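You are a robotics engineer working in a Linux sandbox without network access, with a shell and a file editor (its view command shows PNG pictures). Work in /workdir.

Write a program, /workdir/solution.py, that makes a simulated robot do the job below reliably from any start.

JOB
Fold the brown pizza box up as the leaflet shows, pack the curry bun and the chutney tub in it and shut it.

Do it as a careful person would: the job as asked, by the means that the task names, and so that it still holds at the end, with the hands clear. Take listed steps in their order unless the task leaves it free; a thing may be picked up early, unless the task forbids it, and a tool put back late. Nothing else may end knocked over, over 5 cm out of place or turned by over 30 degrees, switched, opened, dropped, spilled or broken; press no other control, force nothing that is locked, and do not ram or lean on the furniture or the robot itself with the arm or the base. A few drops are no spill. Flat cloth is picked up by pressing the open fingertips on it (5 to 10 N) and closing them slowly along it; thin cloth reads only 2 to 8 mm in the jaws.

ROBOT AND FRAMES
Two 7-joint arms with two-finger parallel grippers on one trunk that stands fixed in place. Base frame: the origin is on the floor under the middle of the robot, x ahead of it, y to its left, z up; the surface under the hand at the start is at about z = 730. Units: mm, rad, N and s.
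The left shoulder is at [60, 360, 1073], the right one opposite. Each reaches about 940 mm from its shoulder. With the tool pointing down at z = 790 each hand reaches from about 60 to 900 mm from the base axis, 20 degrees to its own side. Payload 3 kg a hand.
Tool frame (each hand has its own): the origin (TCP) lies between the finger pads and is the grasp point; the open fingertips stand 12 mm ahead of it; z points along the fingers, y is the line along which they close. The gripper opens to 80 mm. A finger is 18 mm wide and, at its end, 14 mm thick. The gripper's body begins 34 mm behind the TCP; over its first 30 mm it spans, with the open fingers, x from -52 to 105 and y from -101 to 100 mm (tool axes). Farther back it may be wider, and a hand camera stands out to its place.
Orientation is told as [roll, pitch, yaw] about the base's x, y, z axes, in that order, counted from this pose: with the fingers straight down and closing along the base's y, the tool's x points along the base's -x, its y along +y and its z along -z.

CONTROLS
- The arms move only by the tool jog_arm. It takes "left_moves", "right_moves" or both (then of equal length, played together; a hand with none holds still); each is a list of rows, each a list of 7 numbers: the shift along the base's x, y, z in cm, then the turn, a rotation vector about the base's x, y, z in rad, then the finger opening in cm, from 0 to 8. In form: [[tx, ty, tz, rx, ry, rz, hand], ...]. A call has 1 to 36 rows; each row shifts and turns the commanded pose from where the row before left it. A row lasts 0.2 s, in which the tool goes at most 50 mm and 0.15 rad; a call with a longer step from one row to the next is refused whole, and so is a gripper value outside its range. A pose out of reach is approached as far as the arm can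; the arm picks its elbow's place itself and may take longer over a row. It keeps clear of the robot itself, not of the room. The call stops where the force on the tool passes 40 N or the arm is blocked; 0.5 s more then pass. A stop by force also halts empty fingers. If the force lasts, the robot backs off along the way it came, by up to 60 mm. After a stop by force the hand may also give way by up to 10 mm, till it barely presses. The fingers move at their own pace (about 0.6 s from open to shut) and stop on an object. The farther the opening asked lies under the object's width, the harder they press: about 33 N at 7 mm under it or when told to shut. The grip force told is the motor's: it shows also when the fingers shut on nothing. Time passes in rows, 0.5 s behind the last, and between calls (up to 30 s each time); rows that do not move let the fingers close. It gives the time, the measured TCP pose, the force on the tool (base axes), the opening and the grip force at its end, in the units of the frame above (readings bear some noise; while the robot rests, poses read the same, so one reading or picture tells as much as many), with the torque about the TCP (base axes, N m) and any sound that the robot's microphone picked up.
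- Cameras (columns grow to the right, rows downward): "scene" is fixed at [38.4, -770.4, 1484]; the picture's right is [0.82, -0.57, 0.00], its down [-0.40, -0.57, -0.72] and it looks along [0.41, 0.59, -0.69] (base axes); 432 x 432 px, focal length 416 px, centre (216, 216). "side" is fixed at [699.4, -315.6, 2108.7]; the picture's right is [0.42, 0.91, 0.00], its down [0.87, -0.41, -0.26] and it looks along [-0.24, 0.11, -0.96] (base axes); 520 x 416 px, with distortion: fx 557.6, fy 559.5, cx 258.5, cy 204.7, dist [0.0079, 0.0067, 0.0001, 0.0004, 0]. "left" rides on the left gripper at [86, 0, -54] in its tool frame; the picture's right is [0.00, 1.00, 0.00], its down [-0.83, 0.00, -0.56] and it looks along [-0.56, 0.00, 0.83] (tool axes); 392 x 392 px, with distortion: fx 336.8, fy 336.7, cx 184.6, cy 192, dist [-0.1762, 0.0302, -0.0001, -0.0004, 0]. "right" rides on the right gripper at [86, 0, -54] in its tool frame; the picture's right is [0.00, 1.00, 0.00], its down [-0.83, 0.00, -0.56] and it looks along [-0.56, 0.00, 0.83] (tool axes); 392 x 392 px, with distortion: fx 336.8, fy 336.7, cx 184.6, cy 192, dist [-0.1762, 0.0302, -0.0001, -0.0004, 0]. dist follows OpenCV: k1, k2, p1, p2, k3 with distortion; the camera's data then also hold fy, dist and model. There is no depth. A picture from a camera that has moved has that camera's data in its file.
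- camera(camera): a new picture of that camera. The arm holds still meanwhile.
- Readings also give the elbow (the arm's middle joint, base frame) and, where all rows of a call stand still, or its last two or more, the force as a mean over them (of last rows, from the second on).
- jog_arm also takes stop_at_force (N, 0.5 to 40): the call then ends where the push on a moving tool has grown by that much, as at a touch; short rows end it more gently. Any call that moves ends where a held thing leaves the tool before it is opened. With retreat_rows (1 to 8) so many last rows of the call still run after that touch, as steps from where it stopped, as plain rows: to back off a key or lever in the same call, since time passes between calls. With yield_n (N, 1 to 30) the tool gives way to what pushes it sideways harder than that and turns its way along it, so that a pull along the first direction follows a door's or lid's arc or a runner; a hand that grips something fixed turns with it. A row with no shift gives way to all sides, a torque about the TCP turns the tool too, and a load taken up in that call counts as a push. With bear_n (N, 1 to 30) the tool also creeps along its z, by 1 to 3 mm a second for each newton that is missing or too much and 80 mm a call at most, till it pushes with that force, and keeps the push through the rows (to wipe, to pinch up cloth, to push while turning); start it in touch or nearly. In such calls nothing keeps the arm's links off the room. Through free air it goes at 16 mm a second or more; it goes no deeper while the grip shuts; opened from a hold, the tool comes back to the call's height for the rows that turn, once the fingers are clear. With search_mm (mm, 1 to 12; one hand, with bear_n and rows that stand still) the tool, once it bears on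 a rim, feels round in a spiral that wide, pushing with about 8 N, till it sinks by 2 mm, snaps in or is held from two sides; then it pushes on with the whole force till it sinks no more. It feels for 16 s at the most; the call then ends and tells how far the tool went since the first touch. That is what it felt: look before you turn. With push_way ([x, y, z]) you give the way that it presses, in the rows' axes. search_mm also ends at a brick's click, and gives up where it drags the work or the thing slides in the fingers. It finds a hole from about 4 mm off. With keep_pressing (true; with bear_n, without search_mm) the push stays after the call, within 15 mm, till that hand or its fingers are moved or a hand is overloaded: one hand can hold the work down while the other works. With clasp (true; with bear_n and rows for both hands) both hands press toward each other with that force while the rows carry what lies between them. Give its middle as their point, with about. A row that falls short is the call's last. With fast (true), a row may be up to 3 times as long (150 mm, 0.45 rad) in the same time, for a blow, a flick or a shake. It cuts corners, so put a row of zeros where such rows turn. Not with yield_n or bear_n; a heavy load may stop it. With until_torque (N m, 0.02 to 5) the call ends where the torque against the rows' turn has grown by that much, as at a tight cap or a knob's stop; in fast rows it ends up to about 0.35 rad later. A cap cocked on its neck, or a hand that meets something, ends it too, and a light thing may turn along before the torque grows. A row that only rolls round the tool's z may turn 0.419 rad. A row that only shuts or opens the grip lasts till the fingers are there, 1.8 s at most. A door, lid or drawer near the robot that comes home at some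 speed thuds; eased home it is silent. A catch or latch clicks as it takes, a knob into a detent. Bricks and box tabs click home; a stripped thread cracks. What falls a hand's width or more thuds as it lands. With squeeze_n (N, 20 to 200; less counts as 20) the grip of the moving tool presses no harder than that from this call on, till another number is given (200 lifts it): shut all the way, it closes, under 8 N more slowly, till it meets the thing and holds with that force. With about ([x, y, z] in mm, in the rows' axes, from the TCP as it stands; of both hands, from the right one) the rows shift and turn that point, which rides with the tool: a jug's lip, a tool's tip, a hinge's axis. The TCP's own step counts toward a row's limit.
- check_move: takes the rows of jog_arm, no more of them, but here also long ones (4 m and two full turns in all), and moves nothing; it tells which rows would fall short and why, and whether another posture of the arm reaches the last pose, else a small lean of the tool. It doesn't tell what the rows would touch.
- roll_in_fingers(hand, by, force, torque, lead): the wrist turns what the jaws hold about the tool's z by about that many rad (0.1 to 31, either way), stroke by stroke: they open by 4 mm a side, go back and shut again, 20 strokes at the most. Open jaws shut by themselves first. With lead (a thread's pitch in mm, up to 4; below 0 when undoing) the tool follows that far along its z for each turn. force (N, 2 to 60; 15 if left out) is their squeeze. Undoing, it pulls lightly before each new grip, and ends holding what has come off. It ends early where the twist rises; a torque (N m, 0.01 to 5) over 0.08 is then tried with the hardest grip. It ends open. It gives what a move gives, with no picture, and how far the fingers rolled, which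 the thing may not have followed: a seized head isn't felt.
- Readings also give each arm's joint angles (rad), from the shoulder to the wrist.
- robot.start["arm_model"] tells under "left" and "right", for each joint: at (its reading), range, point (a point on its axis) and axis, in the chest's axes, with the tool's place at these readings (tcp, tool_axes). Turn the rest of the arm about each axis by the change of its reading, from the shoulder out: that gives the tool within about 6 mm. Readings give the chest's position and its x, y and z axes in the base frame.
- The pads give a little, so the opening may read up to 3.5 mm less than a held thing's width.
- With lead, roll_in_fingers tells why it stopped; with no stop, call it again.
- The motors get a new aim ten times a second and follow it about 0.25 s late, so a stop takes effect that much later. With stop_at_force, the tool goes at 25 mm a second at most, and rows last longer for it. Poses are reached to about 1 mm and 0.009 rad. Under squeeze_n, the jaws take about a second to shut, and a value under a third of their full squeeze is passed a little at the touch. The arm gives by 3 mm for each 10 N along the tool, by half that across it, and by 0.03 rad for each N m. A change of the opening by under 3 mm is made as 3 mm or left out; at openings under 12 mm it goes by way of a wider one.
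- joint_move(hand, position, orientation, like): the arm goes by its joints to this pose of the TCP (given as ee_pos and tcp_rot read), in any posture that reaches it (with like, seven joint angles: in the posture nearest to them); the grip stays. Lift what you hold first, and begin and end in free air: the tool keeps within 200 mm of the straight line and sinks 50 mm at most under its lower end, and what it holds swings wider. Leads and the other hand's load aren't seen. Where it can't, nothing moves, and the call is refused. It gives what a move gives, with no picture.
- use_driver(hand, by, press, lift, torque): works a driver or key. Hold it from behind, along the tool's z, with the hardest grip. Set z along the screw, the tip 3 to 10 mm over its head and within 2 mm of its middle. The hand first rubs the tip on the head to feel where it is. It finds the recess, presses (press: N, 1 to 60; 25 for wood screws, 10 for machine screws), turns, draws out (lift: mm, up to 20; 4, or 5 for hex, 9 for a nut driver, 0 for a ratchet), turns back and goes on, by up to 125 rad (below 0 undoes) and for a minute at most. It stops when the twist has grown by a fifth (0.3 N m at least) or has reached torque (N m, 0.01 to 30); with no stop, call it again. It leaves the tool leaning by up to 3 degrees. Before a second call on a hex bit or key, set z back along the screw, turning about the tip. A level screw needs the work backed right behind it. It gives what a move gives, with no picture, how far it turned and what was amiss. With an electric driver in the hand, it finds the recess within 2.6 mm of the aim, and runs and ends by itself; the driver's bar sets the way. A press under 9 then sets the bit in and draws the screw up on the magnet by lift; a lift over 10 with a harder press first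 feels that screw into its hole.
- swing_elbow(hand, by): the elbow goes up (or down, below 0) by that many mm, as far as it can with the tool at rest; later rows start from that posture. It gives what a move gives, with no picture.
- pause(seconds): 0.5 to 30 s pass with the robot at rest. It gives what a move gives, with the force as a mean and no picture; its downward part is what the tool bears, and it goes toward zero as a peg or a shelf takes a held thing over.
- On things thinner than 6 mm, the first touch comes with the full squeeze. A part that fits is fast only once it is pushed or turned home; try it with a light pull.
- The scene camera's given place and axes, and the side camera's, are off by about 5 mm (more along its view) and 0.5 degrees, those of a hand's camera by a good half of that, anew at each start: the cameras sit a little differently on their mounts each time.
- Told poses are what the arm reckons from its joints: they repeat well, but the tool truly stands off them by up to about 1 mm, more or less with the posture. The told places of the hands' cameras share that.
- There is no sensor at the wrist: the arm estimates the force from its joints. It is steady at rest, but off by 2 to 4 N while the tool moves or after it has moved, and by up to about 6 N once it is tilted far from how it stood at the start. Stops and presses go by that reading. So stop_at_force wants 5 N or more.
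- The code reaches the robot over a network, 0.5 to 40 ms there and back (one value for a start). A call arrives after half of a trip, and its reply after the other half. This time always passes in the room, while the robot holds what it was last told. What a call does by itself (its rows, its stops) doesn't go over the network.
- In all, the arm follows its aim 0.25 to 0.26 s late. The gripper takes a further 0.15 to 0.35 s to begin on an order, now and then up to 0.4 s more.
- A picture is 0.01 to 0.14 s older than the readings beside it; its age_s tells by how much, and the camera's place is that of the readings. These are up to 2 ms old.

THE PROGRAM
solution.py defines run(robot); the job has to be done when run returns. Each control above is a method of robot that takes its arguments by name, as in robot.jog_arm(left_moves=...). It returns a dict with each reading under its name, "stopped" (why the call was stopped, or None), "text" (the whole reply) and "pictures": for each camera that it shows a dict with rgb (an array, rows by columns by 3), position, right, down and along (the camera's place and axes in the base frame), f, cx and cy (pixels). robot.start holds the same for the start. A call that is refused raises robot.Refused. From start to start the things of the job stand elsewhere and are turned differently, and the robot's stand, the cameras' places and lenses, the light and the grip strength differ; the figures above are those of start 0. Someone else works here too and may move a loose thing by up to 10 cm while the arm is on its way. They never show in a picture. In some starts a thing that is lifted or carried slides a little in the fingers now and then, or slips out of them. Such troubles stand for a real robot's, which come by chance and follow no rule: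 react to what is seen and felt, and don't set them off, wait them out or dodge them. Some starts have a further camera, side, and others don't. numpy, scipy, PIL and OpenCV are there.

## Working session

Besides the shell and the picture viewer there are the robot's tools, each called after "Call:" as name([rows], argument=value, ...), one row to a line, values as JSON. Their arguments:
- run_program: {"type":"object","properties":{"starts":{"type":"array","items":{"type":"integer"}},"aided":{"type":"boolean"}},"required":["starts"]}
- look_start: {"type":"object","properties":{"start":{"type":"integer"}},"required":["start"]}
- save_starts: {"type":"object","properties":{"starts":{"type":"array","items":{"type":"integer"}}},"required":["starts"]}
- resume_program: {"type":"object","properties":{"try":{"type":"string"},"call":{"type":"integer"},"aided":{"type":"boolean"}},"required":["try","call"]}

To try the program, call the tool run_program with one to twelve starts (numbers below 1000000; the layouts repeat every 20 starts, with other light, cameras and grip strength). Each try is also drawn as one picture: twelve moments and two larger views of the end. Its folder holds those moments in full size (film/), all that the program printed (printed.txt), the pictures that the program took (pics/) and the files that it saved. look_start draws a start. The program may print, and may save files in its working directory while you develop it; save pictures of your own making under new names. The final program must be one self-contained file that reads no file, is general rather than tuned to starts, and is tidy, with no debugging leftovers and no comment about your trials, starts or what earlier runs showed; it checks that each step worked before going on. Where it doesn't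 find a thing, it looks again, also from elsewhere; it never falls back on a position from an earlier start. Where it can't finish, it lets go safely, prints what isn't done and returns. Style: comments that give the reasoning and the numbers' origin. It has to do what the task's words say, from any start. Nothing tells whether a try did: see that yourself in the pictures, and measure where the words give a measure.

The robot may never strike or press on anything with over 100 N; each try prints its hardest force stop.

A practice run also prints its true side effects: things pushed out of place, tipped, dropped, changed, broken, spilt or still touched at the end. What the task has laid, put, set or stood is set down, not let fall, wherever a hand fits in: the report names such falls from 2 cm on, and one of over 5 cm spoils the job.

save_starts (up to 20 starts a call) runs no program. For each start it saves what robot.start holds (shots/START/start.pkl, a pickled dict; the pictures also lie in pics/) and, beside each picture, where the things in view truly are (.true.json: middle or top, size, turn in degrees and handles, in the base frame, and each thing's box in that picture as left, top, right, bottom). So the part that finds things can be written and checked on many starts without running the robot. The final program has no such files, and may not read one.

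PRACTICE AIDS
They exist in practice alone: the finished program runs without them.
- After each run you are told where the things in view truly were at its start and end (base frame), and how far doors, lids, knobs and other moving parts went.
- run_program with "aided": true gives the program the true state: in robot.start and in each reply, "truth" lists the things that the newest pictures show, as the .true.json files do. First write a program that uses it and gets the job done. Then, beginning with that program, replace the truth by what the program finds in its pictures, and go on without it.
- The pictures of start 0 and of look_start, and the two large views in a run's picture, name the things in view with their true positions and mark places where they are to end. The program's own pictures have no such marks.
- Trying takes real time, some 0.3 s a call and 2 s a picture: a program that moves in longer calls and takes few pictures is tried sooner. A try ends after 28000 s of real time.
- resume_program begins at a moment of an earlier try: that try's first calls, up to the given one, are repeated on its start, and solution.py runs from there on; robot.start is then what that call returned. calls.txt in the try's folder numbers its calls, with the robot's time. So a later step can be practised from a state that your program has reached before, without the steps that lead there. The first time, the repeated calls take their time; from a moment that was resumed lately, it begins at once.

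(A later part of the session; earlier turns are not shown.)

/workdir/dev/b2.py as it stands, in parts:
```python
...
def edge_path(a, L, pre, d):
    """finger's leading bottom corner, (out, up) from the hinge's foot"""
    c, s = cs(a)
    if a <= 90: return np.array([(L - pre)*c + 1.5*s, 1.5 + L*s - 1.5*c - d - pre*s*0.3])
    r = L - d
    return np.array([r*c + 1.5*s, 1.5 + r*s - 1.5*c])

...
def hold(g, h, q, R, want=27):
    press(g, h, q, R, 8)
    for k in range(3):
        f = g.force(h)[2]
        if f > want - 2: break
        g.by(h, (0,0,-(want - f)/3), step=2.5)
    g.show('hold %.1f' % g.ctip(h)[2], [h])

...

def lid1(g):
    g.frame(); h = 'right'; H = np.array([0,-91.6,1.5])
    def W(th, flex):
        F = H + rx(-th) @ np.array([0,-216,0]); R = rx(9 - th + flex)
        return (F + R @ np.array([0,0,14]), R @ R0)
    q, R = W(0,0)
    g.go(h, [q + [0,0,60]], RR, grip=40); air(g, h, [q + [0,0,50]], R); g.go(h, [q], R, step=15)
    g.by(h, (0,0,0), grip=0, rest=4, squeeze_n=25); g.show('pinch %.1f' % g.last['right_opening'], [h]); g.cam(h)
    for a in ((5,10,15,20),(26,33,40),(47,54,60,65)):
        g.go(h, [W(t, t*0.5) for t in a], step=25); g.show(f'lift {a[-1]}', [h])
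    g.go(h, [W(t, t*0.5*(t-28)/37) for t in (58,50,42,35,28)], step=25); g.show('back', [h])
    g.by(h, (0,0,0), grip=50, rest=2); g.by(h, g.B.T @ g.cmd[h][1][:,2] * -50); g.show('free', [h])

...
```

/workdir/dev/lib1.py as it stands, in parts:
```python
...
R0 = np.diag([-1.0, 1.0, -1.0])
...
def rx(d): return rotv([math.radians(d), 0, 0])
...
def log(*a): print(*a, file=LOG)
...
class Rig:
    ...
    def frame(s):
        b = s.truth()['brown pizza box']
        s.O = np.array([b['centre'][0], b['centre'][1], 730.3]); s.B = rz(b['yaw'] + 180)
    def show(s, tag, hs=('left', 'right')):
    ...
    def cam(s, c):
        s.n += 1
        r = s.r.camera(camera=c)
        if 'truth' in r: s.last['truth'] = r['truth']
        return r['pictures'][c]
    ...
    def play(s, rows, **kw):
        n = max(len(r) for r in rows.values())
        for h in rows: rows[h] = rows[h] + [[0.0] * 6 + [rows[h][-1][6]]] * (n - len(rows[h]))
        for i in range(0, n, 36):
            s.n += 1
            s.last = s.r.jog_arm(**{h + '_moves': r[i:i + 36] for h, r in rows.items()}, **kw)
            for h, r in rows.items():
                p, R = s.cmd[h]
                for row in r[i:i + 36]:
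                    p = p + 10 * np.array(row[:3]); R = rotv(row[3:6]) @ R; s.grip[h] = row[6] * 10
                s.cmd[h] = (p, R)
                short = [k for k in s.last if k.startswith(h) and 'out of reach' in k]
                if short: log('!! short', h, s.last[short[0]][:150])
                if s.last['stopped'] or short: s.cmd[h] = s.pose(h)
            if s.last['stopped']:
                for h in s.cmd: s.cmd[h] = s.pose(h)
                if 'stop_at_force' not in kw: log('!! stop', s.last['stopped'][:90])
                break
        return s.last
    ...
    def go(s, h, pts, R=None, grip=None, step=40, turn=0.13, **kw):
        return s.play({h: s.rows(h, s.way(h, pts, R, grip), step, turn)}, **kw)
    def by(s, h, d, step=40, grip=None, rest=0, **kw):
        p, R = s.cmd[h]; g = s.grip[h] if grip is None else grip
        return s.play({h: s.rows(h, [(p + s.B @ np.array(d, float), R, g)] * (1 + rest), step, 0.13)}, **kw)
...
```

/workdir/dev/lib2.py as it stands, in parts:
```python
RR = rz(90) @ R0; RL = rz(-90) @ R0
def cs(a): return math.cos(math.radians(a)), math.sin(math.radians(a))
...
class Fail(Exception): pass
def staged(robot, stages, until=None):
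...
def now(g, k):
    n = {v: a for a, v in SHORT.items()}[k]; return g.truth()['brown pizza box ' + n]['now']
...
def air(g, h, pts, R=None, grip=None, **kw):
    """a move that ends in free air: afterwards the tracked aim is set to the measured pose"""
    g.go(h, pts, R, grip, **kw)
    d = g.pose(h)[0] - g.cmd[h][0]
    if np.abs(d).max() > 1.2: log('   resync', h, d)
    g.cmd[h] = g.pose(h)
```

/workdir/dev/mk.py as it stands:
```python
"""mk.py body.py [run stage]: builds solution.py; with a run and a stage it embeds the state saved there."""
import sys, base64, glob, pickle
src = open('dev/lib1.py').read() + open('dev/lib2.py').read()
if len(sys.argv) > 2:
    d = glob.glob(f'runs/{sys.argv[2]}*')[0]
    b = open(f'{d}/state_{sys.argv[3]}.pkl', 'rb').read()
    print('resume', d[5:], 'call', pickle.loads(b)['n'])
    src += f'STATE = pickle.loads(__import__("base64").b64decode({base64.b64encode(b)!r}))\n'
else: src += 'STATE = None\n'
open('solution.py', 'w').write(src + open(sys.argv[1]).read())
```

Call:
resume_program(try="038_start4", call=213, aided=true)

```text
start 4: the program ran to its end; ended at 401 s after 10 calls; force stops 0; side effects: bun box is still touched; picture: runs/040_start4/film.png
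truly, at the start (base frame, mm): brown pizza box middle [441.0, -192.0, 731.0], turned 177.0 degrees; curry bun middle [603.0, 105.0, 757.0], turned 141.0 degrees; brown pizza box inside top [441.0, -194.0, 733.0], turned 177.0 degrees; chutney tub middle [672.0, 191.0, 756.0], turned 141.0 degrees; serving board middle [628.0, 136.0, 736.0], turned 141.0 degrees; pizza box leaflet middle [787.0, -308.0, 863.0], turned -98.0 degrees; brown pizza box left back ear middle [543.0, -310.0, 731.0], turned to 0.0 degrees (shut 90.0, open 0.0); brown pizza box left lid wing middle [528.0, -421.0, 731.0], turned to 0.0 degrees (shut 90.0, open 0.0); brown pizza box back wall middle [435.0, -305.0, 731.0], turned to -0.0 degrees (shut 90.0, open 0.0); brown pizza box lid middle [430.0, -413.0, 731.0], turned to 0.0 degrees (shut 90.0, open 0.0); brown pizza box left side middle [549.0, -198.0, 731.0], turned to 0.0 degrees (shut 90.0, open 0.0); brown pizza box inner wall middle [449.0, -30.0, 731.0], turned to 0.0 degrees (shut 90.0, open 0.0); brown pizza box left front ear middle [554.0, -82.0, 731.0], turned to -0.0 degrees (shut 90.0, open 0.0); brown pizza box wall top middle [448.0, -54.0, 731.0], turned to -0.0 degrees (shut 90.0, open 0.0); teal t-shirt middle [571.0, 490.0, 752.0], its own corners (two of the hem, then the upper outer ends) [[521.0, 467.0, 733.0], [576.0, 496.0, 732.0], [604.0, 428.0, 731.0], [528.0, 605.0, 731.0]], the middle of its top edge [617.0, 525.0, 732.0], 22% lying open; brown pizza box lid flap middle [424.0, -517.0, 731.0], turned to 0.0 degrees (shut 90.0, open 0.0)
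truly, at the end (base frame, mm): brown pizza box middle [468.0, -113.0, 751.0], turned 176.0 degrees; curry bun middle [603.0, 105.0, 757.0], turned 141.0 degrees; brown pizza box inside top [468.0, -115.0, 752.0], turned 176.0 degrees; chutney tub middle [672.0, 191.0, 756.0], turned 141.0 degrees; brown pizza box front wall middle [474.0, -28.0, 791.0], turned to 89.4 degrees (shut 90.0, open 0.0); brown pizza box inner wall middle [474.0, -35.0, 791.0], turned to 97.8 degrees (shut 90.0, open 0.0); brown pizza box wall top middle [474.0, -36.0, 812.0], turned to 81.1 degrees (shut 90.0, open 0.0); brown pizza box left front ear middle [534.0, -36.0, 791.0], turned to 89.5 degrees (shut 90.0, open 0.0); brown pizza box right front ear middle [414.0, -27.0, 791.0], turned to 89.5 degrees (shut 90.0, open 0.0); brown pizza box left side middle [555.0, -124.0, 772.0], turned to 88.5 degrees (shut 90.0, open 0.0); brown pizza box right side middle [381.0, -112.0, 772.0], turned to 88.5 degrees (shut 90.0, open 0.0); brown pizza box left back ear middle [525.0, -205.0, 754.0], turned to 98.8 degrees (shut 90.0, open 0.0); brown pizza box right back ear middle [399.0, -201.0, 753.0], turned to 85.2 degrees (shut 90.0, open 0.0); brown pizza box back wall middle [460.0, -224.0, 733.0], turned to 16.1 degrees (shut 90.0, open 0.0); serving board middle [628.0, 136.0, 736.0], turned 141.0 degrees; brown pizza box lid middle [453.0, -332.0, 739.0], turned to -1.3 degrees (shut 90.0, open 0.0)
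truly, parts that move: brown pizza box left back ear turns from 90 (shut) to 0 (open) degrees: 0 at the start, 0 to 99 on the way, 98.8 at the end; brown pizza box left lid wing turns from 90 (shut) to 0 (open) degrees: 0 at the start, 0 to 77.4 on the way, 77.4 at the end; brown pizza box back wall turns from 90 (shut) to 0 (open) degrees: -0 at the start, -0 to 16.2 on the way, 16.1 at the end; brown pizza box lid turns from 90 (shut) to 0 (open) degrees: 0 at the start, -1.3 to 0 on the way, -1.3 at the end; brown pizza box left side turns from 90 (shut) to 0 (open) degrees: 0 at the start, 0 to 88.5 on the way, 88.5 at the end; brown pizza box inner wall turns from 90 (shut) to 0 (open) degrees: 0 at the start, 0 to 97.9 on the way, 97.8 at the end; brown pizza box left front ear turns from 90 (shut) to 0 (open) degrees: -0 at the start, -0 to 89.5 on the way, 89.5 at the end; brown pizza box wall top turns from 90 (shut) to 0 (open) degrees: -0 at the start, -0 to 81.1 on the way, 81.1 at the end
```

```bash
cd /workdir && ./lg; ./pv 4 420
```

```text
/workdir/runs/040_start4
   resync left [ 1.   1.2 -0.2]
[216] stop: L[ -1.2 102.7  24.5] F[-0.2  0.8 -2.1]
[219] 60: R[   0.5 -202.4  172.2] F[-0.2 -0.6 -0.4] box[-1.8 11.9 21.7] 0/13
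[220] 90: R[   0.3 -101.3  170. ] F[ 0.3 -0.8 -0.7] box[-1.8 10.9 21.7] 0/13
[221] 110: R[ -0.4 -63.5 144.9] F[ 0.7  0.3 -0.8] box[-1.8 10.9 20.7] 0/13
[222] 130: R[  0.5 -30.3 126.4] F[-0.  -1.2  1.3] box[-1.7  9.9 20.7] 0/12
[223] 150: R[ 0.3 -6.5 98.1] F[-1.  -0.8 -1. ] box[-1.7  9.9 20.7] 0/12
FAIL lid2 lid
[]
```

```bash
cd /workdir && python3 - <<'E'
s=open('dev/b2.py').read()
i=s.index('def lid1(g)')
s=s[:i]+'''def clamp(g):
    R = rx(-25) @ RL
    g.go('left', [(0,55,75)], RL); g.frame(); air(g, 'left', [(-87,80,80)], R, grip=40)
    g.go('left', [(-87,60,24)], step=15)
    g.by('left', (0,0,0), grip=0, rest=4, squeeze_n=35); g.by('left', (0,0,-5), step=2); g.show('clamp %.1f' % g.last['left_opening'], ['left'])

def lid1(g):
    g.frame(); h = 'right'; H = np.array([0,-91.6,1.5])
    def W(th, flex):
        F = H + rx(-th) @ np.array([0,-216,0]); R = rx(9 - th + flex)
        return (F + R @ np.array([0,0,14]), R @ R0)
    q, R = W(0,0)
    g.go(h, [q + [0,0,60]], RR, grip=40); air(g, h, [q + [0,0,50]], R); g.go(h, [q], R, step=15)
    g.by(h, (0,0,0), grip=0, rest=4, squeeze_n=25); g.show('pinch %.1f' % g.last['right_opening'], [h])
    for a in ((5,10,15,20,26,33,40),(47,54,60,65,70)):
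        g.go(h, [W(t, t*0.5) for t in a], step=25); g.show(f'lift {a[-1]}')
    g.go(h, [W(t, t*0.5*(t-28)/42) for t in (64,58,50,42,35,28)], step=25); g.show('back', [h])
    g.by(h, (0,0,0), grip=50, rest=2); g.by(h, g.B.T @ g.cmd[h][1][:,2] * -50); g.show('free', [h])

def push_path(a, r=160):
    """a: 0..90 back wall rising, 90..180 lid coming down"""
    if a <= 90:
        c, s = cs(a); p = np.array([0, -91.6 - (43+r)*c - 1.5*s, 1.5 + (43+r)*s - 1.5*c]); t = 30
    else:
        c, s = cs(a-90); p = np.array([0, -91.6 + r*s - 1.5*c, 44.5 + r*c + 1.5*s]); t = 30 - (a-90)/6
    return (p + rx(t) @ np.array([0,-9,0]), rx(t) @ RR)

def lid2(g):
    g.frame(); h = 'right'; a = now(g,'bw') + now(g,'lid') - 4
    q, R = push_path(a)
    g.go(h, [q + [0,-50,90]], R, grip=0); air(g, h, [q + [0,-45,0]], R); g.go(h, [q], step=20); g.show('under', [h])
    for a1 in (60,90,110,130):
        g.go(h, [push_path(t, np.interp(t,(70,120),(160,120))) for t in np.linspace(a+3,a1,4)], step=25); g.show(f'{a1}', [h]); a = a1
    if now(g,'lid') < 30: raise Fail('lid')
    g.by('left', (0,0,5), step=2); g.by('left', (0,0,0), grip=40, rest=2); g.show('open')
    g.go('left', [(-87,100,62),(-87,130,62)]); air(g, 'left', [(0,130,58)], grip=0); g.show('left off')
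    g.cam('left')

def lid3(g):
    g.frame(); h = 'right'
    g.go(h, [push_path(t,120) for t in (140,150,155,160,163)], step=10); g.show('163')
    for v in (98,92,88):
        g.go('left', [(0,v,58)], step=5); g.show(f'flap {v}', ['left'])
    g.cam('left')
    for t in (168,172):
        g.go(h, [push_path(t,120)], step=10); g.show(f'{t}')
    g.go('left', [(0,130,58)]); g.show('left off', [])
    for t in (176,180,182):
        g.go(h, [push_path(t,120)], step=10); g.show(f'{t}', [h])
    g.cam('left')
    g.by(h, (0,0,60), step=10); g.show('off'); g.cam('left')

def run(robot):
    staged(robot, [flap, ear2, clamp, lid1, lid2, lid3])
'''
open('dev/b2.py','w').write(s)
E
python3 dev/mk.py dev/b2.py 038 ear2
```

```text
resume 038_start4 call 202
```

Call:
resume_program(try="038_start4", call=202, aided=true)

```text
start 4: the program ran to its end; ended at 422 s after 40 calls; force stops 6, the hardest at 65 N; side effects: bun box lid is still touched; picture: runs/041_start4/film.png
truly, at the start (base frame, mm): brown pizza box middle [441.0, -192.0, 731.0], turned 177.0 degrees; curry bun middle [603.0, 105.0, 757.0], turned 141.0 degrees; brown pizza box inside top [441.0, -194.0, 733.0], turned 177.0 degrees; chutney tub middle [672.0, 191.0, 756.0], turned 141.0 degrees; serving board middle [628.0, 136.0, 736.0], turned 141.0 degrees; pizza box leaflet middle [787.0, -308.0, 863.0], turned -98.0 degrees; brown pizza box left back ear middle [543.0, -310.0, 731.0], turned to 0.0 degrees (shut 90.0, open 0.0); brown pizza box left lid wing middle [528.0, -421.0, 731.0], turned to 0.0 degrees (shut 90.0, open 0.0); brown pizza box back wall middle [435.0, -305.0, 731.0], turned to -0.0 degrees (shut 90.0, open 0.0); brown pizza box lid middle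 [430.0, -413.0, 731.0], turned to 0.0 degrees (shut 90.0, open 0.0); brown pizza box left side middle [549.0, -198.0, 731.0], turned to 0.0 degrees (shut 90.0, open 0.0); brown pizza box inner wall middle [449.0, -30.0, 731.0], turned to 0.0 degrees (shut 90.0, open 0.0); brown pizza box left front ear middle [554.0, -82.0, 731.0], turned to -0.0 degrees (shut 90.0, open 0.0); brown pizza box wall top middle [448.0, -54.0, 731.0], turned to -0.0 degrees (shut 90.0, open 0.0); teal t-shirt middle [571.0, 490.0, 752.0], its own corners (two of the hem, then the upper outer ends) [[521.0, 467.0, 733.0], [576.0, 496.0, 732.0], [604.0, 428.0, 731.0], [528.0, 605.0, 731.0]], the middle of its top edge [617.0, 525.0, 732.0], 22% lying open; brown pizza box lid flap middle [424.0, -517.0, 731.0], turned to 0.0 degrees (shut 90.0, open 0.0)
truly, at the end (base frame, mm): brown pizza box middle [476.0, -39.0, 752.0], turned 173.0 degrees; curry bun middle [605.0, 108.0, 757.0], turned 141.0 degrees; brown pizza box inside top [475.0, -41.0, 754.0], turned 173.0 degrees; chutney tub middle [673.0, 193.0, 756.0], turned 141.0 degrees; brown pizza box lid middle [471.0, -81.0, 889.0], turned to 30.9 degrees (shut 90.0, open 0.0); brown pizza box wall top middle [487.0, 56.0, 775.0], turned to 81.0 degrees (shut 90.0, open 0.0); brown pizza box inner wall middle [486.0, 48.0, 755.0], turned to 97.9 degrees (shut 90.0, open 0.0); brown pizza box front wall middle [487.0, 54.0, 753.0], turned to 89.4 degrees (shut 90.0, open 0.0); brown pizza box left lid wing middle [559.0, -77.0, 883.0], turned to 72.6 degrees (shut 90.0, open 0.0); brown pizza box right lid wing middle [386.0, -55.0, 883.0], turned to 73.0 degrees (shut 90.0, open 0.0); brown pizza box lid flap middle [478.0, -18.0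, 960.0], turned to 65.6 degrees (shut 90.0, open 0.0); brown pizza box back wall middle [465.0, -127.0, 795.0], turned to 78.5 degrees (shut 90.0, open 0.0); brown pizza box right side middle [390.0, -24.0, 773.0], turned to 88.4 degrees (shut 90.0, open 0.0); brown pizza box left side middle [563.0, -45.0, 773.0], turned to 88.4 degrees (shut 90.0, open 0.0); brown pizza box left back ear middle [529.0, -124.0, 793.0], turned to 98.5 degrees (shut 90.0, open 0.0); brown pizza box right back ear middle [403.0, -113.0, 794.0], turned to 88.4 degrees (shut 90.0, open 0.0)
truly, parts that move: brown pizza box left back ear turns from 90 (shut) to 0 (open) degrees: 0 at the start, 0 to 98.8 on the way, 98.5 at the end; brown pizza box left lid wing turns from 90 (shut) to 0 (open) degrees: 0 at the start, 0 to 77.4 on the way, 72.6 at the end; brown pizza box back wall turns from 90 (shut) to 0 (open) degrees: -0 at the start, -0.1 to 90.7 on the way, 78.5 at the end; brown pizza box lid turns from 90 (shut) to 0 (open) degrees: 0 at the start, -1 to 43.9 on the way, 30.9 at the end; brown pizza box left side turns from 90 (shut) to 0 (open) degrees: 0 at the start, 0 to 88.5 on the way, 88.4 at the end; brown pizza box inner wall turns from 90 (shut) to 0 (open) degrees: 0 at the start, 0 to 97.9 on the way, 97.9 at the end; brown pizza box left front ear turns from 90 (shut) to 0 (open) degrees: -0 at the start, -0 to -0 on the way, -0 at the end; brown pizza box wall top turns from 90 (shut) to 0 (open) degrees: -0 at the start, -0 to 81.1 on the way, 81 at the end
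```

```bash
cd /workdir && ./lg; ./pv 4 420
```

```text
/workdir/runs/041_start4
[207] clamp 2.6: L[-86.6  59.7  23.3] F[-0.1  0.1 10.3]
-- saved clamp 207
   resync right [ 1.   1.6 -0.7]
[211] pinch 2.6: R[  -0.4 -309.8   16.4] F[0.4 1.3 0.7]
[212] lift 40: L[-86.8  59.4  23.1] F[-1.   0.2 10.8] R[  -0.2 -254.7  155.2] F[-1.2 -0.7 -2.4] box[0.  0.  1.7] 0/1 bw=30 lid=12 fl=58
[213] lift 70: L[-86.8  59.2  23. ] F[-0.9 -1.3 10.7] R[  -0.3 -160.3  218.1] F[ 1.1 -1.7 -0.8] box[0.  0.  1.7] 0/1 Rbe=87 bw=60 fl=44
[214] back: R[  -0.4 -277.6  117.2] F[-0.9  3.5 -2.9] Rbe=86 bw=27 lid=2 fl=80
[216] free: R[  -0.6 -261.6  164.5] F[ 0.5 -1.  -1.1] bw=18 lid=-1
-- saved lid1 216
   resync right [-0.2 -1.2  1. ]
[219] under: R[  -0.3 -298.1   40.1] F[ 0.  -0.5  1.4]
[220] 60: R[  -0.7 -202.1  171.5] F[-0.5 -1.5 -1.3] Rbe=87 bw=53 lid=8
[221] 90: R[  -0.6 -100.6  184.1] F[ 1.1 -2.6 -0.6] Rbe=89 bw=82 lid=10
[222] 110: R[ -0.4 -57.8 161.3] F[ 0.5 -1.8  0.5] bw=91 lid=19
[223] 130: R[ -0.3 -23.8 133.5] F[-1.1 -1.9  1. ] lid=39
[225] open: L[-87.   59.6  23.9] F[-0.9  1.6 -2.3] R[ -0.1 -23.8 133.7] F[-0.1 -1.4  1.5] box[-0.1  2.   0.7] 0/0
[227] left off: L[ -0.6 130.   57.8] F[-0.9  0.7 -2. ] R[ -0.2 -23.8 133.7] F[-0.2 -1.8  0.8] box[-0.  15.   0.7] -1/0 lid=33
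-- saved lid2 228
!! stop stopped in row 9 (right hand): the force on the tool passed its limit at 50 N (the reading
[229] 163: L[ -1.9 115.5  57.5] F[-0.6  1.3 -1.8] R[  1.4   2.9 116.7] F[ 0.3 -2.6  1.3] box[ 0.  34.1  0.7] 0/0 Rbe=94 lid=42 Lw=75 Rw=75 STOP stopped in row 9 (right hand): the force on the tool passed its limit 
[230] flap 98: L[-0.6 98.2 57.6] F[-0.1  3.  -2.3] box[ 3.7 38.5  0.7] 0/0 Rbe=91 lid=40 fl=86
[231] flap 92: L[-1.2 92.4 57. ] F[ 0.1  5.4 -4.2] box[ 2.5 40.4  0.7] 1/0 lid=38 fl=95
[232] flap 88: L[-0.8 88.9 56.5] F[-0.2  6.  -5. ] box[ 3.4 41.5  0.7] 1/0 fl=101
!! stop stopped in row 3 (right hand): the force on the tool passed its limit at 56 N (the reading
[234] 168: L[-0.1 92.  52.8] F[ 0.1  1.5 -1.8] R[  2.5   5.8 116.5] F[0.6 0.3 0.4] box[ 4.1 44.5  0.7] 1/0 lid=39 fl=83 STOP stopped in row 3 (right hand): the force on the tool passed its limit 
!! stop stopped in row 4 (right hand): the force on the tool passed its limit at 44 N (the reading
[235] 172: L[-0.3 92.3 52.8] F[-0.7  1.  -1.2] R[  3.1  10.  104.7] F[ 0.4 -2.2  3.4] box[ 4.7 49.6  0.7] 1/0 lid=44 fl=72 STOP stopped in row 4 (right hand): the force on the tool passed its limit 
[236] left off: box[ 3.8 59.6  1.7] 1/0 lid=39 fl=68
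!! stop stopped in row 4 (right hand): the force on the tool passed its limit at 47 N (the reading
[237] 176: R[ 3.7 12.3 96.6] F[ 0.1 -3.1  5. ] box[ 4.8 59.6  0.7] 1/0 lid=44 Lw=74 Rw=74 fl=64 STOP stopped in row 4 (right hand): the force on the tool passed its limit 
!! stop stopped in row 3 (right hand): the force on the tool passed its limit at 65 N (the reading
[238] 180: R[ 4.6 13.6 96.2] F[0.6 0.1 4.5] box[ 4.6 61.6  0.7] 1/0 Rbe=93 STOP stopped in row 3 (right hand): the force on the tool passed its limit 
!! stop stopped in row 3 (right hand): the force on the tool passed its limit at 57 N (the reading
[239] 182: R[ 4.8 15.1 95.6] F[ 1.3 -1.5  5.6] box[ 4.5 63.6  0.7] 1/0 Lw=73 STOP stopped in row 3 (right hand): the force on the tool passed its limit 
[241] off: L[  0.5 134.   56.7] F[ 0.6  1.4 -3.1] R[  5.   14.1 154.7] F[-0.2 -2.  -0.3] box[ 0.1 68.3 21.7] -2/13 Rbe=88 bw=78 lid=31
-- saved lid3 242
['284_left.png', '289_left.png', '296_left.png', '298_left.png']
```

```bash
cd /workdir && ls runs/041_start4/film; grep -l -i -E "dwell|pause|held" runs/*/log.txt runs/*/solution.py 2>/dev/null | head; grep -h -i -E "dwell|wait|pause" runs/0[0-2]*/log.txt | cut -c1-200 | head -12
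```

```text
00_347s.png
01_347s.png
02_366s.png
03_366s.png
04_366s.png
05_388s.png
06_388s.png
07_408s.png
08_408s.png
09_408s.png
10_422s.png
11_422s.png
runs/006_start4/log.txt
runs/008_start4/log.txt
runs/006_start4/solution.py
runs/007_start4/solution.py
runs/008_start4/solution.py
[91] wait 20.9 20.7: L[ 1.2 84.1 11.1] F[-0.2 -0.   1.2] box[-1.1  1.9  1.7] 177/0 Ls=89 Rs=89 Lfe=90 Rfe=90 Lbe=76 Rbe=76 fw=90 wt=87 iw=74
```

View /workdir/runs/041_start4/film.png

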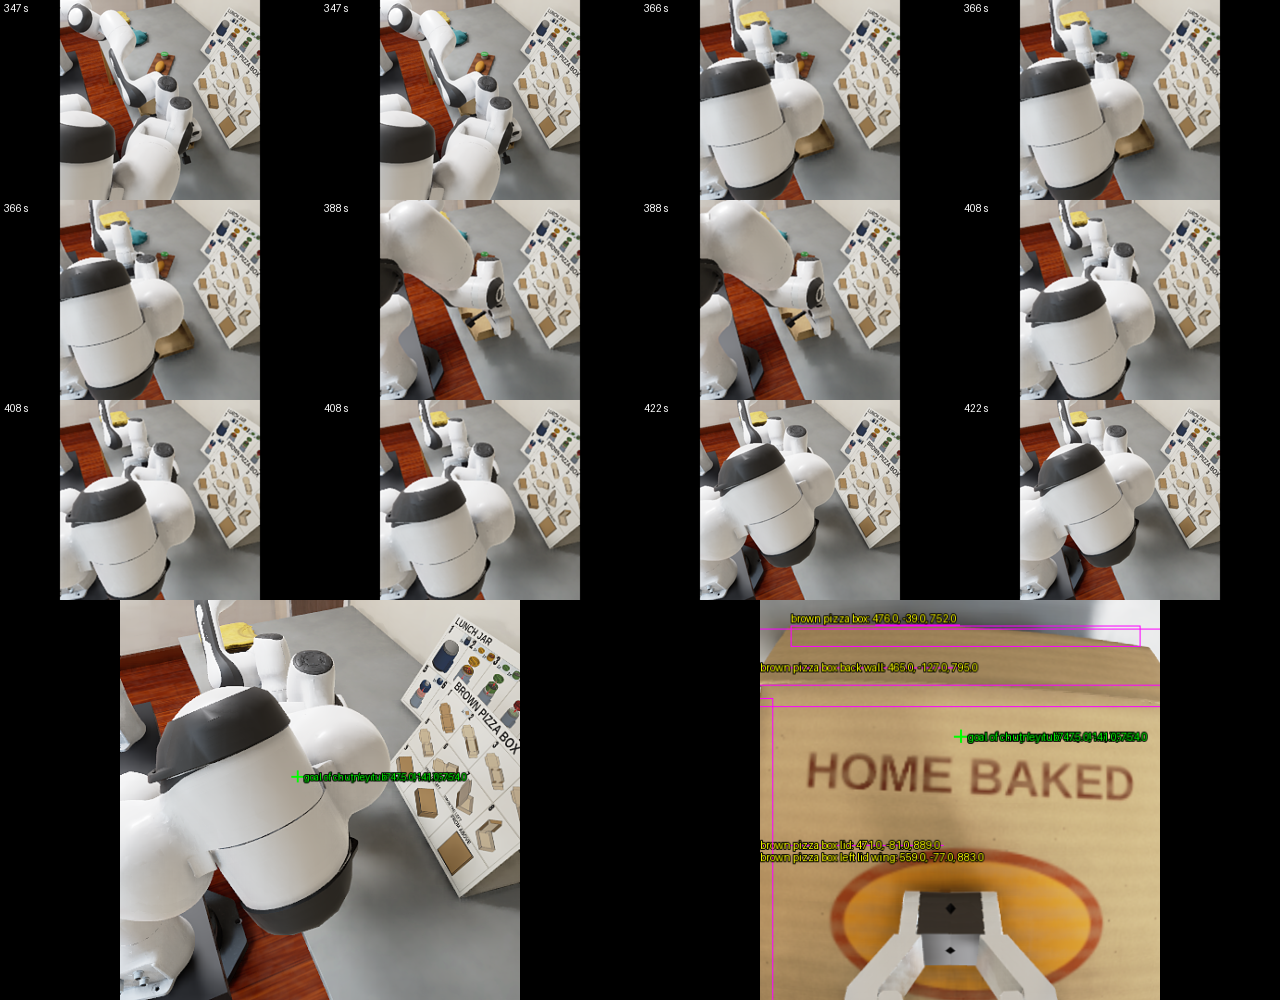

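```bash
cd /workdir && grep -i -B1 -A2 -E "dwell|held|pause" runs/006_start4/log.txt runs/008_start4/log.txt | cut -c1-220 | head -30; python3 - <<'E'
s=open('dev/b2.py').read()
i=s.index('def clamp(g)')
s=s[:i]+'''def crease(g):
    g.go('left', [(0,55,70),(0,-160,70)], RL); hold(g, 'left', (0,-160), RL); g.frame(); h = 'right'
    for sg, F in ((1,0),(-1,20)):
        def P(q): return np.array([sg*(81.8 + q[0] + 14), -275, q[1]])
        g.go(h, [P((25,80))], RR, grip=0); air(g, h, [P((20,26))])
        g.go(h, [P(edge_path(a,34,0,8)) for a in range(70,161,10)], step=6); g.show('160', [h])
        for w in (9,7,5):
            g.go(h, [P((-25,w))], step=1.5); g.show(f'w {w}', [h])
        if F:
            g.go(h, [P((-25,1))], step=1); g.show(f'hard', [h]); g.by(h, (0,0,0), rest=15); g.show('dwell', [h])
        g.go(h, [P(edge_path(a,34,0,8)) for a in range(160,80,-15)] + [P((20,30)), P((20,80))], step=15); g.show('rest', []); g.frame()
    g.go('left', [(0,-160,75),(0,55,75)], RL)

'''+s[i:].replace('ear2, clamp','ear2, crease, clamp').replace("lid2, lid3])","lid2, lid3], until='crease')")
open('dev/b2.py','w').write(s)
E
python3 dev/mk.py dev/b2.py 038 ear2
```

```text
runs/006_start4/log.txt-[10] arc30: L[135.   60.6  19.6] F[ 0.2 -0.6 -0.3] box[-1.  -0.1  0.7] 178/0 
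runs/006_start4/log.txt:[11] held: L[134.7  60.6  19.9] F[ 0.3 -0.5 -0.2] box[-1.  -0.1  0.7] 178/0 
runs/006_start4/log.txt-[12] release: L[150.   60.7  19.7] F[-1.5 -0.6  0.2] box[-1.  -0.1  0.7] 178/0 
runs/006_start4/log.txt-[13] later: L[149.9  60.7  19.7] F[-1.5 -0.5  0.3] box[-1.  -0.1  0.7] 178/0 
--
runs/006_start4/log.txt-[15] arc60: L[121.9  60.1  33.1] F[-0.9 -0.3 -0.8] box[-1.1  0.9  0.7] 178/0 
runs/006_start4/log.txt:[16] held: L[121.9  60.2  32.9] F[-1.  -0.2 -0.8] box[-1.1  0.9  0.7] 178/0 
runs/006_start4/log.txt-[17] release: L[150.4  60.4  32.8] F[-1.7 -0.5 -0.6] box[-1.1  0.9  0.7] 178/0 
runs/006_start4/log.txt-[18] later: L[150.1  60.4  33.2] F[-1.4 -0.3 -0.6] box[-1.1  0.9  0.7] 178/0 
--
runs/006_start4/log.txt-[20] arc90: L[100.8  60.2  39.9] F[-0.1  0.6 -1.4] box[-1.1  0.9  0.7] 178/0 
runs/006_start4/log.txt:[21] held: L[100.8  60.3  39.6] F[-0.1  0.5 -1.4] box[-1.1  0.9  0.7] 178/0 
runs/006_start4/log.txt-[22] release: L[150.2  60.2  39.2] F[-1.1  0.4 -0.6] box[-1.1  0.9  0.7] 178/0 
runs/006_start4/log.txt-[23] later: L[150.2  60.1  39.5] F[-1.1  0.3 -0.6] box[-1.1  0.9  0.7] 178/0 
--
runs/006_start4/log.txt-[25] arc105: L[90.3 60.2 39. ] F[-0.9 -0.2 -1.1] box[-1.1  0.9  0.7] 178/0 
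runs/006_start4/log.txt:[26] held: L[90.5 60.4 38.9] F[-0.8 -0.1 -1.3] box[-1.1  0.9  0.7] 178/0 
runs/006_start4/log.txt-[28] release: L[150.4  60.2  39.6] F[-0.9 -0.   0.9] box[-1.1  0.9  0.7] 178/0 
runs/006_start4/log.txt-[29] later: L[150.3  60.   39.8] F[-0.9 -0.   1. ] box[-1.1  0.9  0.7] 178/0 
--
runs/006_start4/log.txt-[31] arc120: L[81.2 60.2 35.6] F[0.1 0.2 0. ] box[-1.1  0.9  0.7] 178/0 
runs/006_start4/log.txt:[32] held: L[81.4 60.2 35.7] F[-0.1 -0.  -0.1] box[-1.1  0.9  0.7] 178/0 
runs/006_start4/log.txt-[34] release: L[150.3  60.   40.4] F[-2.4 -0.6  0.1] box[-1.1  0.9  0.7] 178/0 
runs/006_start4/log.txt-[35] later: L[150.3  60.   40.3] F[-2.6 -0.3 -0.1] box[-1.1  0.9  0.7] 178/0 
--
runs/006_start4/log.txt-[37] arc135: L[73.7 59.2 30.9] F[-1.2  0.  -1.5] box[-1.1  0.9  0.7] 178/0 
runs/006_start4/log.txt:[38] held: L[73.5 59.2 30.7] F[-1.3  0.  -1.8] box[-1.1  0.9  0.7] 178/0 
runs/006_start4/log.txt-[40] release: L[150.1  59.2  40.2] F[-0.2 -0.2 -0.8] box[-1.1  0.9  0.7] 178/0 
runs/006_start4/log.txt-[41] later: L[150.7  59.   40.8] F[-0.8  0.2 -1.1] box[-1.1  0.9  0.7] 178/0 
--
resume 038_start4 call 202
```

Call:
resume_program(try="038_start4", call=202, aided=true)

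```text
start 4: the program ran to its end; ended at 416 s after 24 calls; force stops 0; side effects: none; picture: runs/042_start4/film.png
truly, at the start (base frame, mm): brown pizza box middle [441.0, -192.0, 731.0], turned 177.0 degrees; curry bun middle [603.0, 105.0, 757.0], turned 141.0 degrees; brown pizza box inside top [441.0, -194.0, 733.0], turned 177.0 degrees; chutney tub middle [672.0, 191.0, 756.0], turned 141.0 degrees; serving board middle [628.0, 136.0, 736.0], turned 141.0 degrees; pizza box leaflet middle [787.0, -308.0, 863.0], turned -98.0 degrees; brown pizza box left back ear middle [543.0, -310.0, 731.0], turned to 0.0 degrees (shut 90.0, open 0.0); brown pizza box left lid wing middle [528.0, -421.0, 731.0], turned to 0.0 degrees (shut 90.0, open 0.0); brown pizza box back wall middle [435.0, -305.0, 731.0], turned to -0.0 degrees (shut 90.0, open 0.0); brown pizza box lid middle [430.0, -413.0, 731.0], turned to 0.0 degrees (shut 90.0, open 0.0); brown pizza box left side middle [549.0, -198.0, 731.0], turned to 0.0 degrees (shut 90.0, open 0.0); brown pizza box inner wall middle [449.0, -30.0, 731.0], turned to 0.0 degrees (shut 90.0, open 0.0); brown pizza box left front ear middle [554.0, -82.0, 731.0], turned to -0.0 degrees (shut 90.0, open 0.0); brown pizza box wall top middle [448.0, -54.0, 731.0], turned to -0.0 degrees (shut 90.0, open 0.0); teal t-shirt middle [571.0, 490.0, 752.0], its own corners (two of the hem, then the upper outer ends) [[521.0, 467.0, 733.0], [576.0, 496.0, 732.0], [604.0, 428.0, 731.0], [528.0, 605.0, 731.0]], the middle of its top edge [617.0, 525.0, 732.0], 22% lying open; brown pizza box lid flap middle [424.0, -517.0, 731.0], turned to 0.0 degrees (shut 90.0, open 0.0)
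truly, at the end (base frame, mm): brown pizza box middle [477.0, -111.0, 732.0], turned 179.0 degrees; curry bun middle [603.0, 105.0, 757.0], turned 141.0 degrees; brown pizza box inside top [477.0, -113.0, 733.0], turned 179.0 degrees; chutney tub middle [672.0, 191.0, 756.0], turned 141.0 degrees; brown pizza box right lid wing middle [383.0, -333.0, 746.0], turned to 62.2 degrees (shut 90.0, open 0.0); brown pizza box wall top middle [479.0, -23.0, 775.0], turned to 81.0 degrees (shut 90.0, open 0.0); brown pizza box lid flap middle [471.0, -421.0, 748.0], turned to 81.2 degrees (shut 90.0, open 0.0); brown pizza box front wall middle [479.0, -19.0, 753.0], turned to 89.4 degrees (shut 90.0, open 0.0); brown pizza box inner wall middle [479.0, -26.0, 754.0], turned to 97.9 degrees (shut 90.0, open 0.0); brown pizza box lid middle [473.0, -332.0, 731.0], turned to 0.0 degrees (shut 90.0, open 0.0); brown pizza box right back ear middle [413.0, -200.0, 754.0], turned to 85.4 degrees (shut 90.0, open 0.0); brown pizza box back wall middle [475.0, -224.0, 731.0], turned to -0.0 degrees (shut 90.0, open 0.0); serving board middle [628.0, 136.0, 736.0], turned 141.0 degrees; brown pizza box left side middle [564.0, -113.0, 753.0], turned to 88.5 degrees (shut 90.0, open 0.0); brown pizza box right side middle [390.0, -109.0, 753.0], turned to 88.5 degrees (shut 90.0, open 0.0); brown pizza box left lid wing middle [559.0, -337.0, 748.0], turned to 75.6 degrees (shut 90.0, open 0.0)
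truly, parts that move: brown pizza box left back ear turns from 90 (shut) to 0 (open) degrees: 0 at the start, 0 to 0 on the way, 0 at the end; brown pizza box left lid wing turns from 90 (shut) to 0 (open) degrees: 0 at the start, 0 to 77.4 on the way, 75.6 at the end; brown pizza box back wall turns from 90 (shut) to 0 (open) degrees: -0 at the start, -0.1 to -0 on the way, -0 at the end; brown pizza box lid turns from 90 (shut) to 0 (open) degrees: 0 at the start, 0 to 0 on the way, 0 at the end; brown pizza box left side turns from 90 (shut) to 0 (open) degrees: 0 at the start, 0 to 88.5 on the way, 88.5 at the end; brown pizza box inner wall turns from 90 (shut) to 0 (open) degrees: 0 at the start, 0 to 97.9 on the way, 97.9 at the end; brown pizza box left front ear turns from 90 (shut) to 0 (open) degrees: -0 at the start, -0 to -0 on the way, -0 at the end; brown pizza box wall top turns from 90 (shut) to 0 (open) degrees: -0 at the start, -0 to 81 on the way, 81 at the end
```

```bash
cd /workdir && ./lg
```

```text
/workdir/runs/042_start4
!! short left row 5 (row 5: the arm would meet the other arm; short by 13.0 mm and 0.0 rad)
!! short left row 1 (row 1: the arm would meet the other arm; short by 27.0 mm and 0.0 rad)
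[209] hold -31.4: L[  0.6 -38.1  68.5] F[-0.6  4.4  0.5]
[212] 160: R[  73.7 -274.6   16.9] F[ 4.3 -1.3 11.9] box[-6.3  4.6  1.7] -5/0 Lw=76
[213] w 9: R[  73.1 -274.6   16.9] F[ 6.8 -0.7 17.6] box[-6.3  4.6  1.7] -5/0
[214] w 7: R[  73.8 -274.4   16.6] F[ 7.1 -1.9 22.3] box[-6.3  4.6  1.7] -5/0
[215] w 5: R[  75.3 -274.8   16.2] F[ 8.1 -2.5 25.7] box[-6.3  4.6  1.7] -5/0 Lw=74
[216] rest: box[-6.3  4.6  0.7] -5/0 Lw=76
!! short right row 7 (row 7: joint 4 at its end (1 is at the shoulder); short by 11.0 mm and 0.0 rad)
[219] 160: R[ -71.7 -275.3   13.5] F[-0.1 -1.8  3.2] box[13.2  6.1  1.7] 6/0 Rw=62
[220] w 9: R[ -71.1 -275.2   10.1] F[-0.6 -0.1  0.2] box[12.9  8.1  1.7] 7/0 Rw=56
[221] w 7: R[ -71.  -275.4    7.2] F[0.7 0.4 0.2] box[12.9  8.1  1.7] 7/0 Rw=62
[222] w 5: R[ -71.1 -275.3    5.7] F[ 0.4 -0.   0.6] box[12.9  8.1  0.7] 7/0
[223] hard: R[ -71.3 -275.2    1.6] F[0.8 0.  0.3] box[12.9  8.1  1.7] 8/0
[224] dwell: R[ -71.3 -275.2    1.6] F[0.7 0.  0.3] box[12.9  8.1  1.7] 8/0
!! short right row 12 (row 12: joint 4 at its end (1 is at the shoulder); short by 10.0 mm and 0.0 rad)
[225] rest: box[12.9  8.1  1.7] 8/0
-- saved crease 226
```

```bash
cd /workdir && python3 - <<'E'
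s=open('dev/lib1.py').read()
s=s.replace("if short: log('!! short', h, s.last[short[0]][:150])","if short: log('!! short', h, s.last[short[0]][:150]); s.show('at'); raise Fail('short')")
s=s.replace("if 'stop_at_force' not in kw: log('!! stop', s.last['stopped'][:90])","if 'stop_at_force' not in kw: s.show('at'); raise Fail('stop')")
open('dev/lib1.py','w').write(s)
s=open('dev/b2.py').read()
i=s.index('def crease(g)'); j=s.index('def clamp(g)')
s=s[:i]+'''def flatten(g, h, R, sg, v, F):
    def P(q): return np.array([sg*(81.8 + q[0] + 14), v, q[1]])
    g.go(h, [P((25,70))], R, grip=0); air(g, h, [P((20,26))])
    g.go(h, [P(edge_path(a,34,0,8)) for a in range(70,161,10)], step=6); g.show('160', [h])
    for w in (9,7,5):
        g.go(h, [P((-25,w))], step=1.5); g.show(f'w {w}', [h])
    if F:
        g.go(h, [P((-25,1))], step=1); g.show(f'hard', [h]); g.by(h, (0,0,0), rest=15); g.show('dwell', [h])
    g.go(h, [P(edge_path(a,34,0,8)) for a in range(160,80,-15)] + [P((20,30)), P((20,70))], step=15); g.show('rest', []); g.frame()

def crease(g):
    g.go('right', [(0,-112,75),(0,-280,75)], RR)
    g.go('left', [(0,55,70),(0,-160,70)], RL); hold(g, 'left', (0,-160), RL); g.frame()
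    flatten(g, 'right', RR, 1, -275, 0)
    g.go('right', [(0,-290,70)], RR, grip=80); hold(g, 'right', (0,-290), RR); g.go('left', [(0,-160,70)]); g.frame()
    flatten(g, 'left', RL, -1, -175, 1)
    g.go('left', [(0,55,75)], RL, grip=80); g.go('right', [(0,-290,70)])

'''+s[j:]
open('dev/b2.py','w').write(s)
E
python3 dev/mk.py dev/b2.py 038 ear2
```

```text
resume 038_start4 call 202
```

Call:
resume_program(try="038_start4", call=202, aided=true)

```text
start 4: the program ran to its end; ended at 411 s after 30 calls; force stops 0; side effects: none; picture: runs/043_start4/film.png
truly, at the start (base frame, mm): brown pizza box middle [441.0, -192.0, 731.0], turned 177.0 degrees; curry bun middle [603.0, 105.0, 757.0], turned 141.0 degrees; brown pizza box inside top [441.0, -194.0, 733.0], turned 177.0 degrees; chutney tub middle [672.0, 191.0, 756.0], turned 141.0 degrees; serving board middle [628.0, 136.0, 736.0], turned 141.0 degrees; pizza box leaflet middle [787.0, -308.0, 863.0], turned -98.0 degrees; brown pizza box left back ear middle [543.0, -310.0, 731.0], turned to 0.0 degrees (shut 90.0, open 0.0); brown pizza box left lid wing middle [528.0, -421.0, 731.0], turned to 0.0 degrees (shut 90.0, open 0.0); brown pizza box back wall middle [435.0, -305.0, 731.0], turned to -0.0 degrees (shut 90.0, open 0.0); brown pizza box lid middle [430.0, -413.0, 731.0], turned to 0.0 degrees (shut 90.0, open 0.0); brown pizza box left side middle [549.0, -198.0, 731.0], turned to 0.0 degrees (shut 90.0, open 0.0); brown pizza box inner wall middle [449.0, -30.0, 731.0], turned to 0.0 degrees (shut 90.0, open 0.0); brown pizza box left front ear middle [554.0, -82.0, 731.0], turned to -0.0 degrees (shut 90.0, open 0.0); brown pizza box wall top middle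 [448.0, -54.0, 731.0], turned to -0.0 degrees (shut 90.0, open 0.0); teal t-shirt middle [571.0, 490.0, 752.0], its own corners (two of the hem, then the upper outer ends) [[521.0, 467.0, 733.0], [576.0, 496.0, 732.0], [604.0, 428.0, 731.0], [528.0, 605.0, 731.0]], the middle of its top edge [617.0, 525.0, 732.0], 22% lying open; brown pizza box lid flap middle [424.0, -517.0, 731.0], turned to 0.0 degrees (shut 90.0, open 0.0)
truly, at the end (base frame, mm): brown pizza box middle [470.0, -124.0, 732.0], turned 175.0 degrees; curry bun middle [603.0, 105.0, 757.0], turned 141.0 degrees; brown pizza box inside top [470.0, -126.0, 733.0], turned 175.0 degrees; chutney tub middle [672.0, 191.0, 756.0], turned 141.0 degrees; brown pizza box wall top middle [477.0, -36.0, 775.0], turned to 81.1 degrees (shut 90.0, open 0.0); brown pizza box lid flap middle [445.0, -433.0, 748.0], turned to 81.2 degrees (shut 90.0, open 0.0); brown pizza box inner wall middle [477.0, -40.0, 754.0], turned to 97.9 degrees (shut 90.0, open 0.0); brown pizza box front wall middle [477.0, -32.0, 753.0], turned to 89.4 degrees (shut 90.0, open 0.0); brown pizza box lid middle [452.0, -345.0, 731.0], turned to 0.0 degrees (shut 90.0, open 0.0); brown pizza box left lid wing middle [534.0, -354.0, 748.0], turned to 89.6 degrees (shut 90.0, open 0.0); brown pizza box left side middle [557.0, -131.0, 753.0], turned to 88.5 degrees (shut 90.0, open 0.0); brown pizza box right side middle [383.0, -117.0, 753.0], turned to 88.5 degrees (shut 90.0, open 0.0); brown pizza box right lid wing middle [371.0, -341.0, 748.0], turned to 92.7 degrees (shut 90.0, open 0.0); brown pizza box left back ear middle [526.0, -213.0, 754.0], turned to 99.0 degrees (shut 90.0, open 0.0); brown pizza box right back ear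 middle [400.0, -209.0, 754.0], turned to 85.5 degrees (shut 90.0, open 0.0); brown pizza box back wall middle [461.0, -237.0, 732.0], turned to -0.0 degrees (shut 90.0, open 0.0)
truly, parts that move: brown pizza box left back ear turns from 90 (shut) to 0 (open) degrees: 0 at the start, 0 to 99 on the way, 99 at the end; brown pizza box left lid wing turns from 90 (shut) to 0 (open) degrees: 0 at the start, 0 to 158.9 on the way, 89.6 at the end; brown pizza box back wall turns from 90 (shut) to 0 (open) degrees: -0 at the start, -0.2 to -0 on the way, -0 at the end; brown pizza box lid turns from 90 (shut) to 0 (open) degrees: 0 at the start, 0 to 0.2 on the way, 0 at the end; brown pizza box left side turns from 90 (shut) to 0 (open) degrees: 0 at the start, 0 to 88.5 on the way, 88.5 at the end; brown pizza box inner wall turns from 90 (shut) to 0 (open) degrees: 0 at the start, 0 to 97.9 on the way, 97.9 at the end; brown pizza box left front ear turns from 90 (shut) to 0 (open) degrees: -0 at the start, -0 to -0 on the way, -0 at the end; brown pizza box wall top turns from 90 (shut) to 0 (open) degrees: -0 at the start, -0 to 81.1 on the way, 81.1 at the end
```

```bash
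cd /workdir && ./lg
```

```text
/workdir/runs/043_start4
[209] hold -12.0: L[   1.2 -160.7    2.6] F[-5.1  7.3 26.3] box[ 0.1 -2.   1.7] 0/0
[212] 160: R[  72.5 -274.9   14.4] F[-1.1  0.2  6.7] Lw=151
[213] w 9: R[  71.6 -274.7   12.8] F[1.  0.2 7.9] Lw=154
[214] w 7: R[  70.9 -274.8   11.6] F[-3.5 -1.6 12.5] Lw=156
[215] w 5: R[  70.6 -274.8   10.4] F[-3.2 -2.3 14.4] Lw=159
[216] rest: Lw=90
[220] hold -7.4: R[   0.4 -290.3    2.5] F[-7.2 -4.  28.8]
[224] 160: L[ -74.  -174.3   15. ] F[-7.8  5.9  6.8] Rw=150
[225] w 9: L[ -72.8 -174.4   14. ] F[-10.4   6.5   9.7] Rw=152
[226] w 7: L[ -72.6 -174.5   13.1] F[-9.7  6.4 13. ]
[227] w 5: L[ -72.1 -174.5   12.4] F[-10.1   7.4  14.9] Rw=154
[228] hard: L[ -71.3 -174.7   11. ] F[-9.6  7.5 18.7] Rw=156
[229] dwell: L[ -71.  -174.9   10.8] F[-9.1  6.8 18.3]
[230] rest:
-- saved crease 232
```

```bash
cd /workdir && python3 - <<'E'
s=open('dev/b2.py').read()
s=s.replace(", until='crease')",")")
s=s.replace("air(g, 'left', [(0,130,58)], grip=0); g.show('left off')\n    g.cam('left')","air(g, 'left', [(0,140,58),(0,140,28)], grip=0); g.go('left', [(0,102,28)], step=10); g.show('left stops')")
s=s.replace("""    g.frame(); h = 'right'
    g.go(h, [push_path(t,120) for t in (140,150,155,160,163)], step=10); g.show('163')
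""","""    h = 'right'
    for a in ((134,138),(142,146),(150,155),(160,163)):
        g.go(h, [push_path(t,120) for t in a], step=4); g.show(f'{a}', [h])
    g.go('left', [(0,108,28),(0,108,58)]); g.show('left up', []); g.cam('left')
""")
open('dev/b2.py','w').write(s)
E
python3 dev/mk.py dev/b2.py 043 crease
```

```text
resume 043_start4 call 232
```

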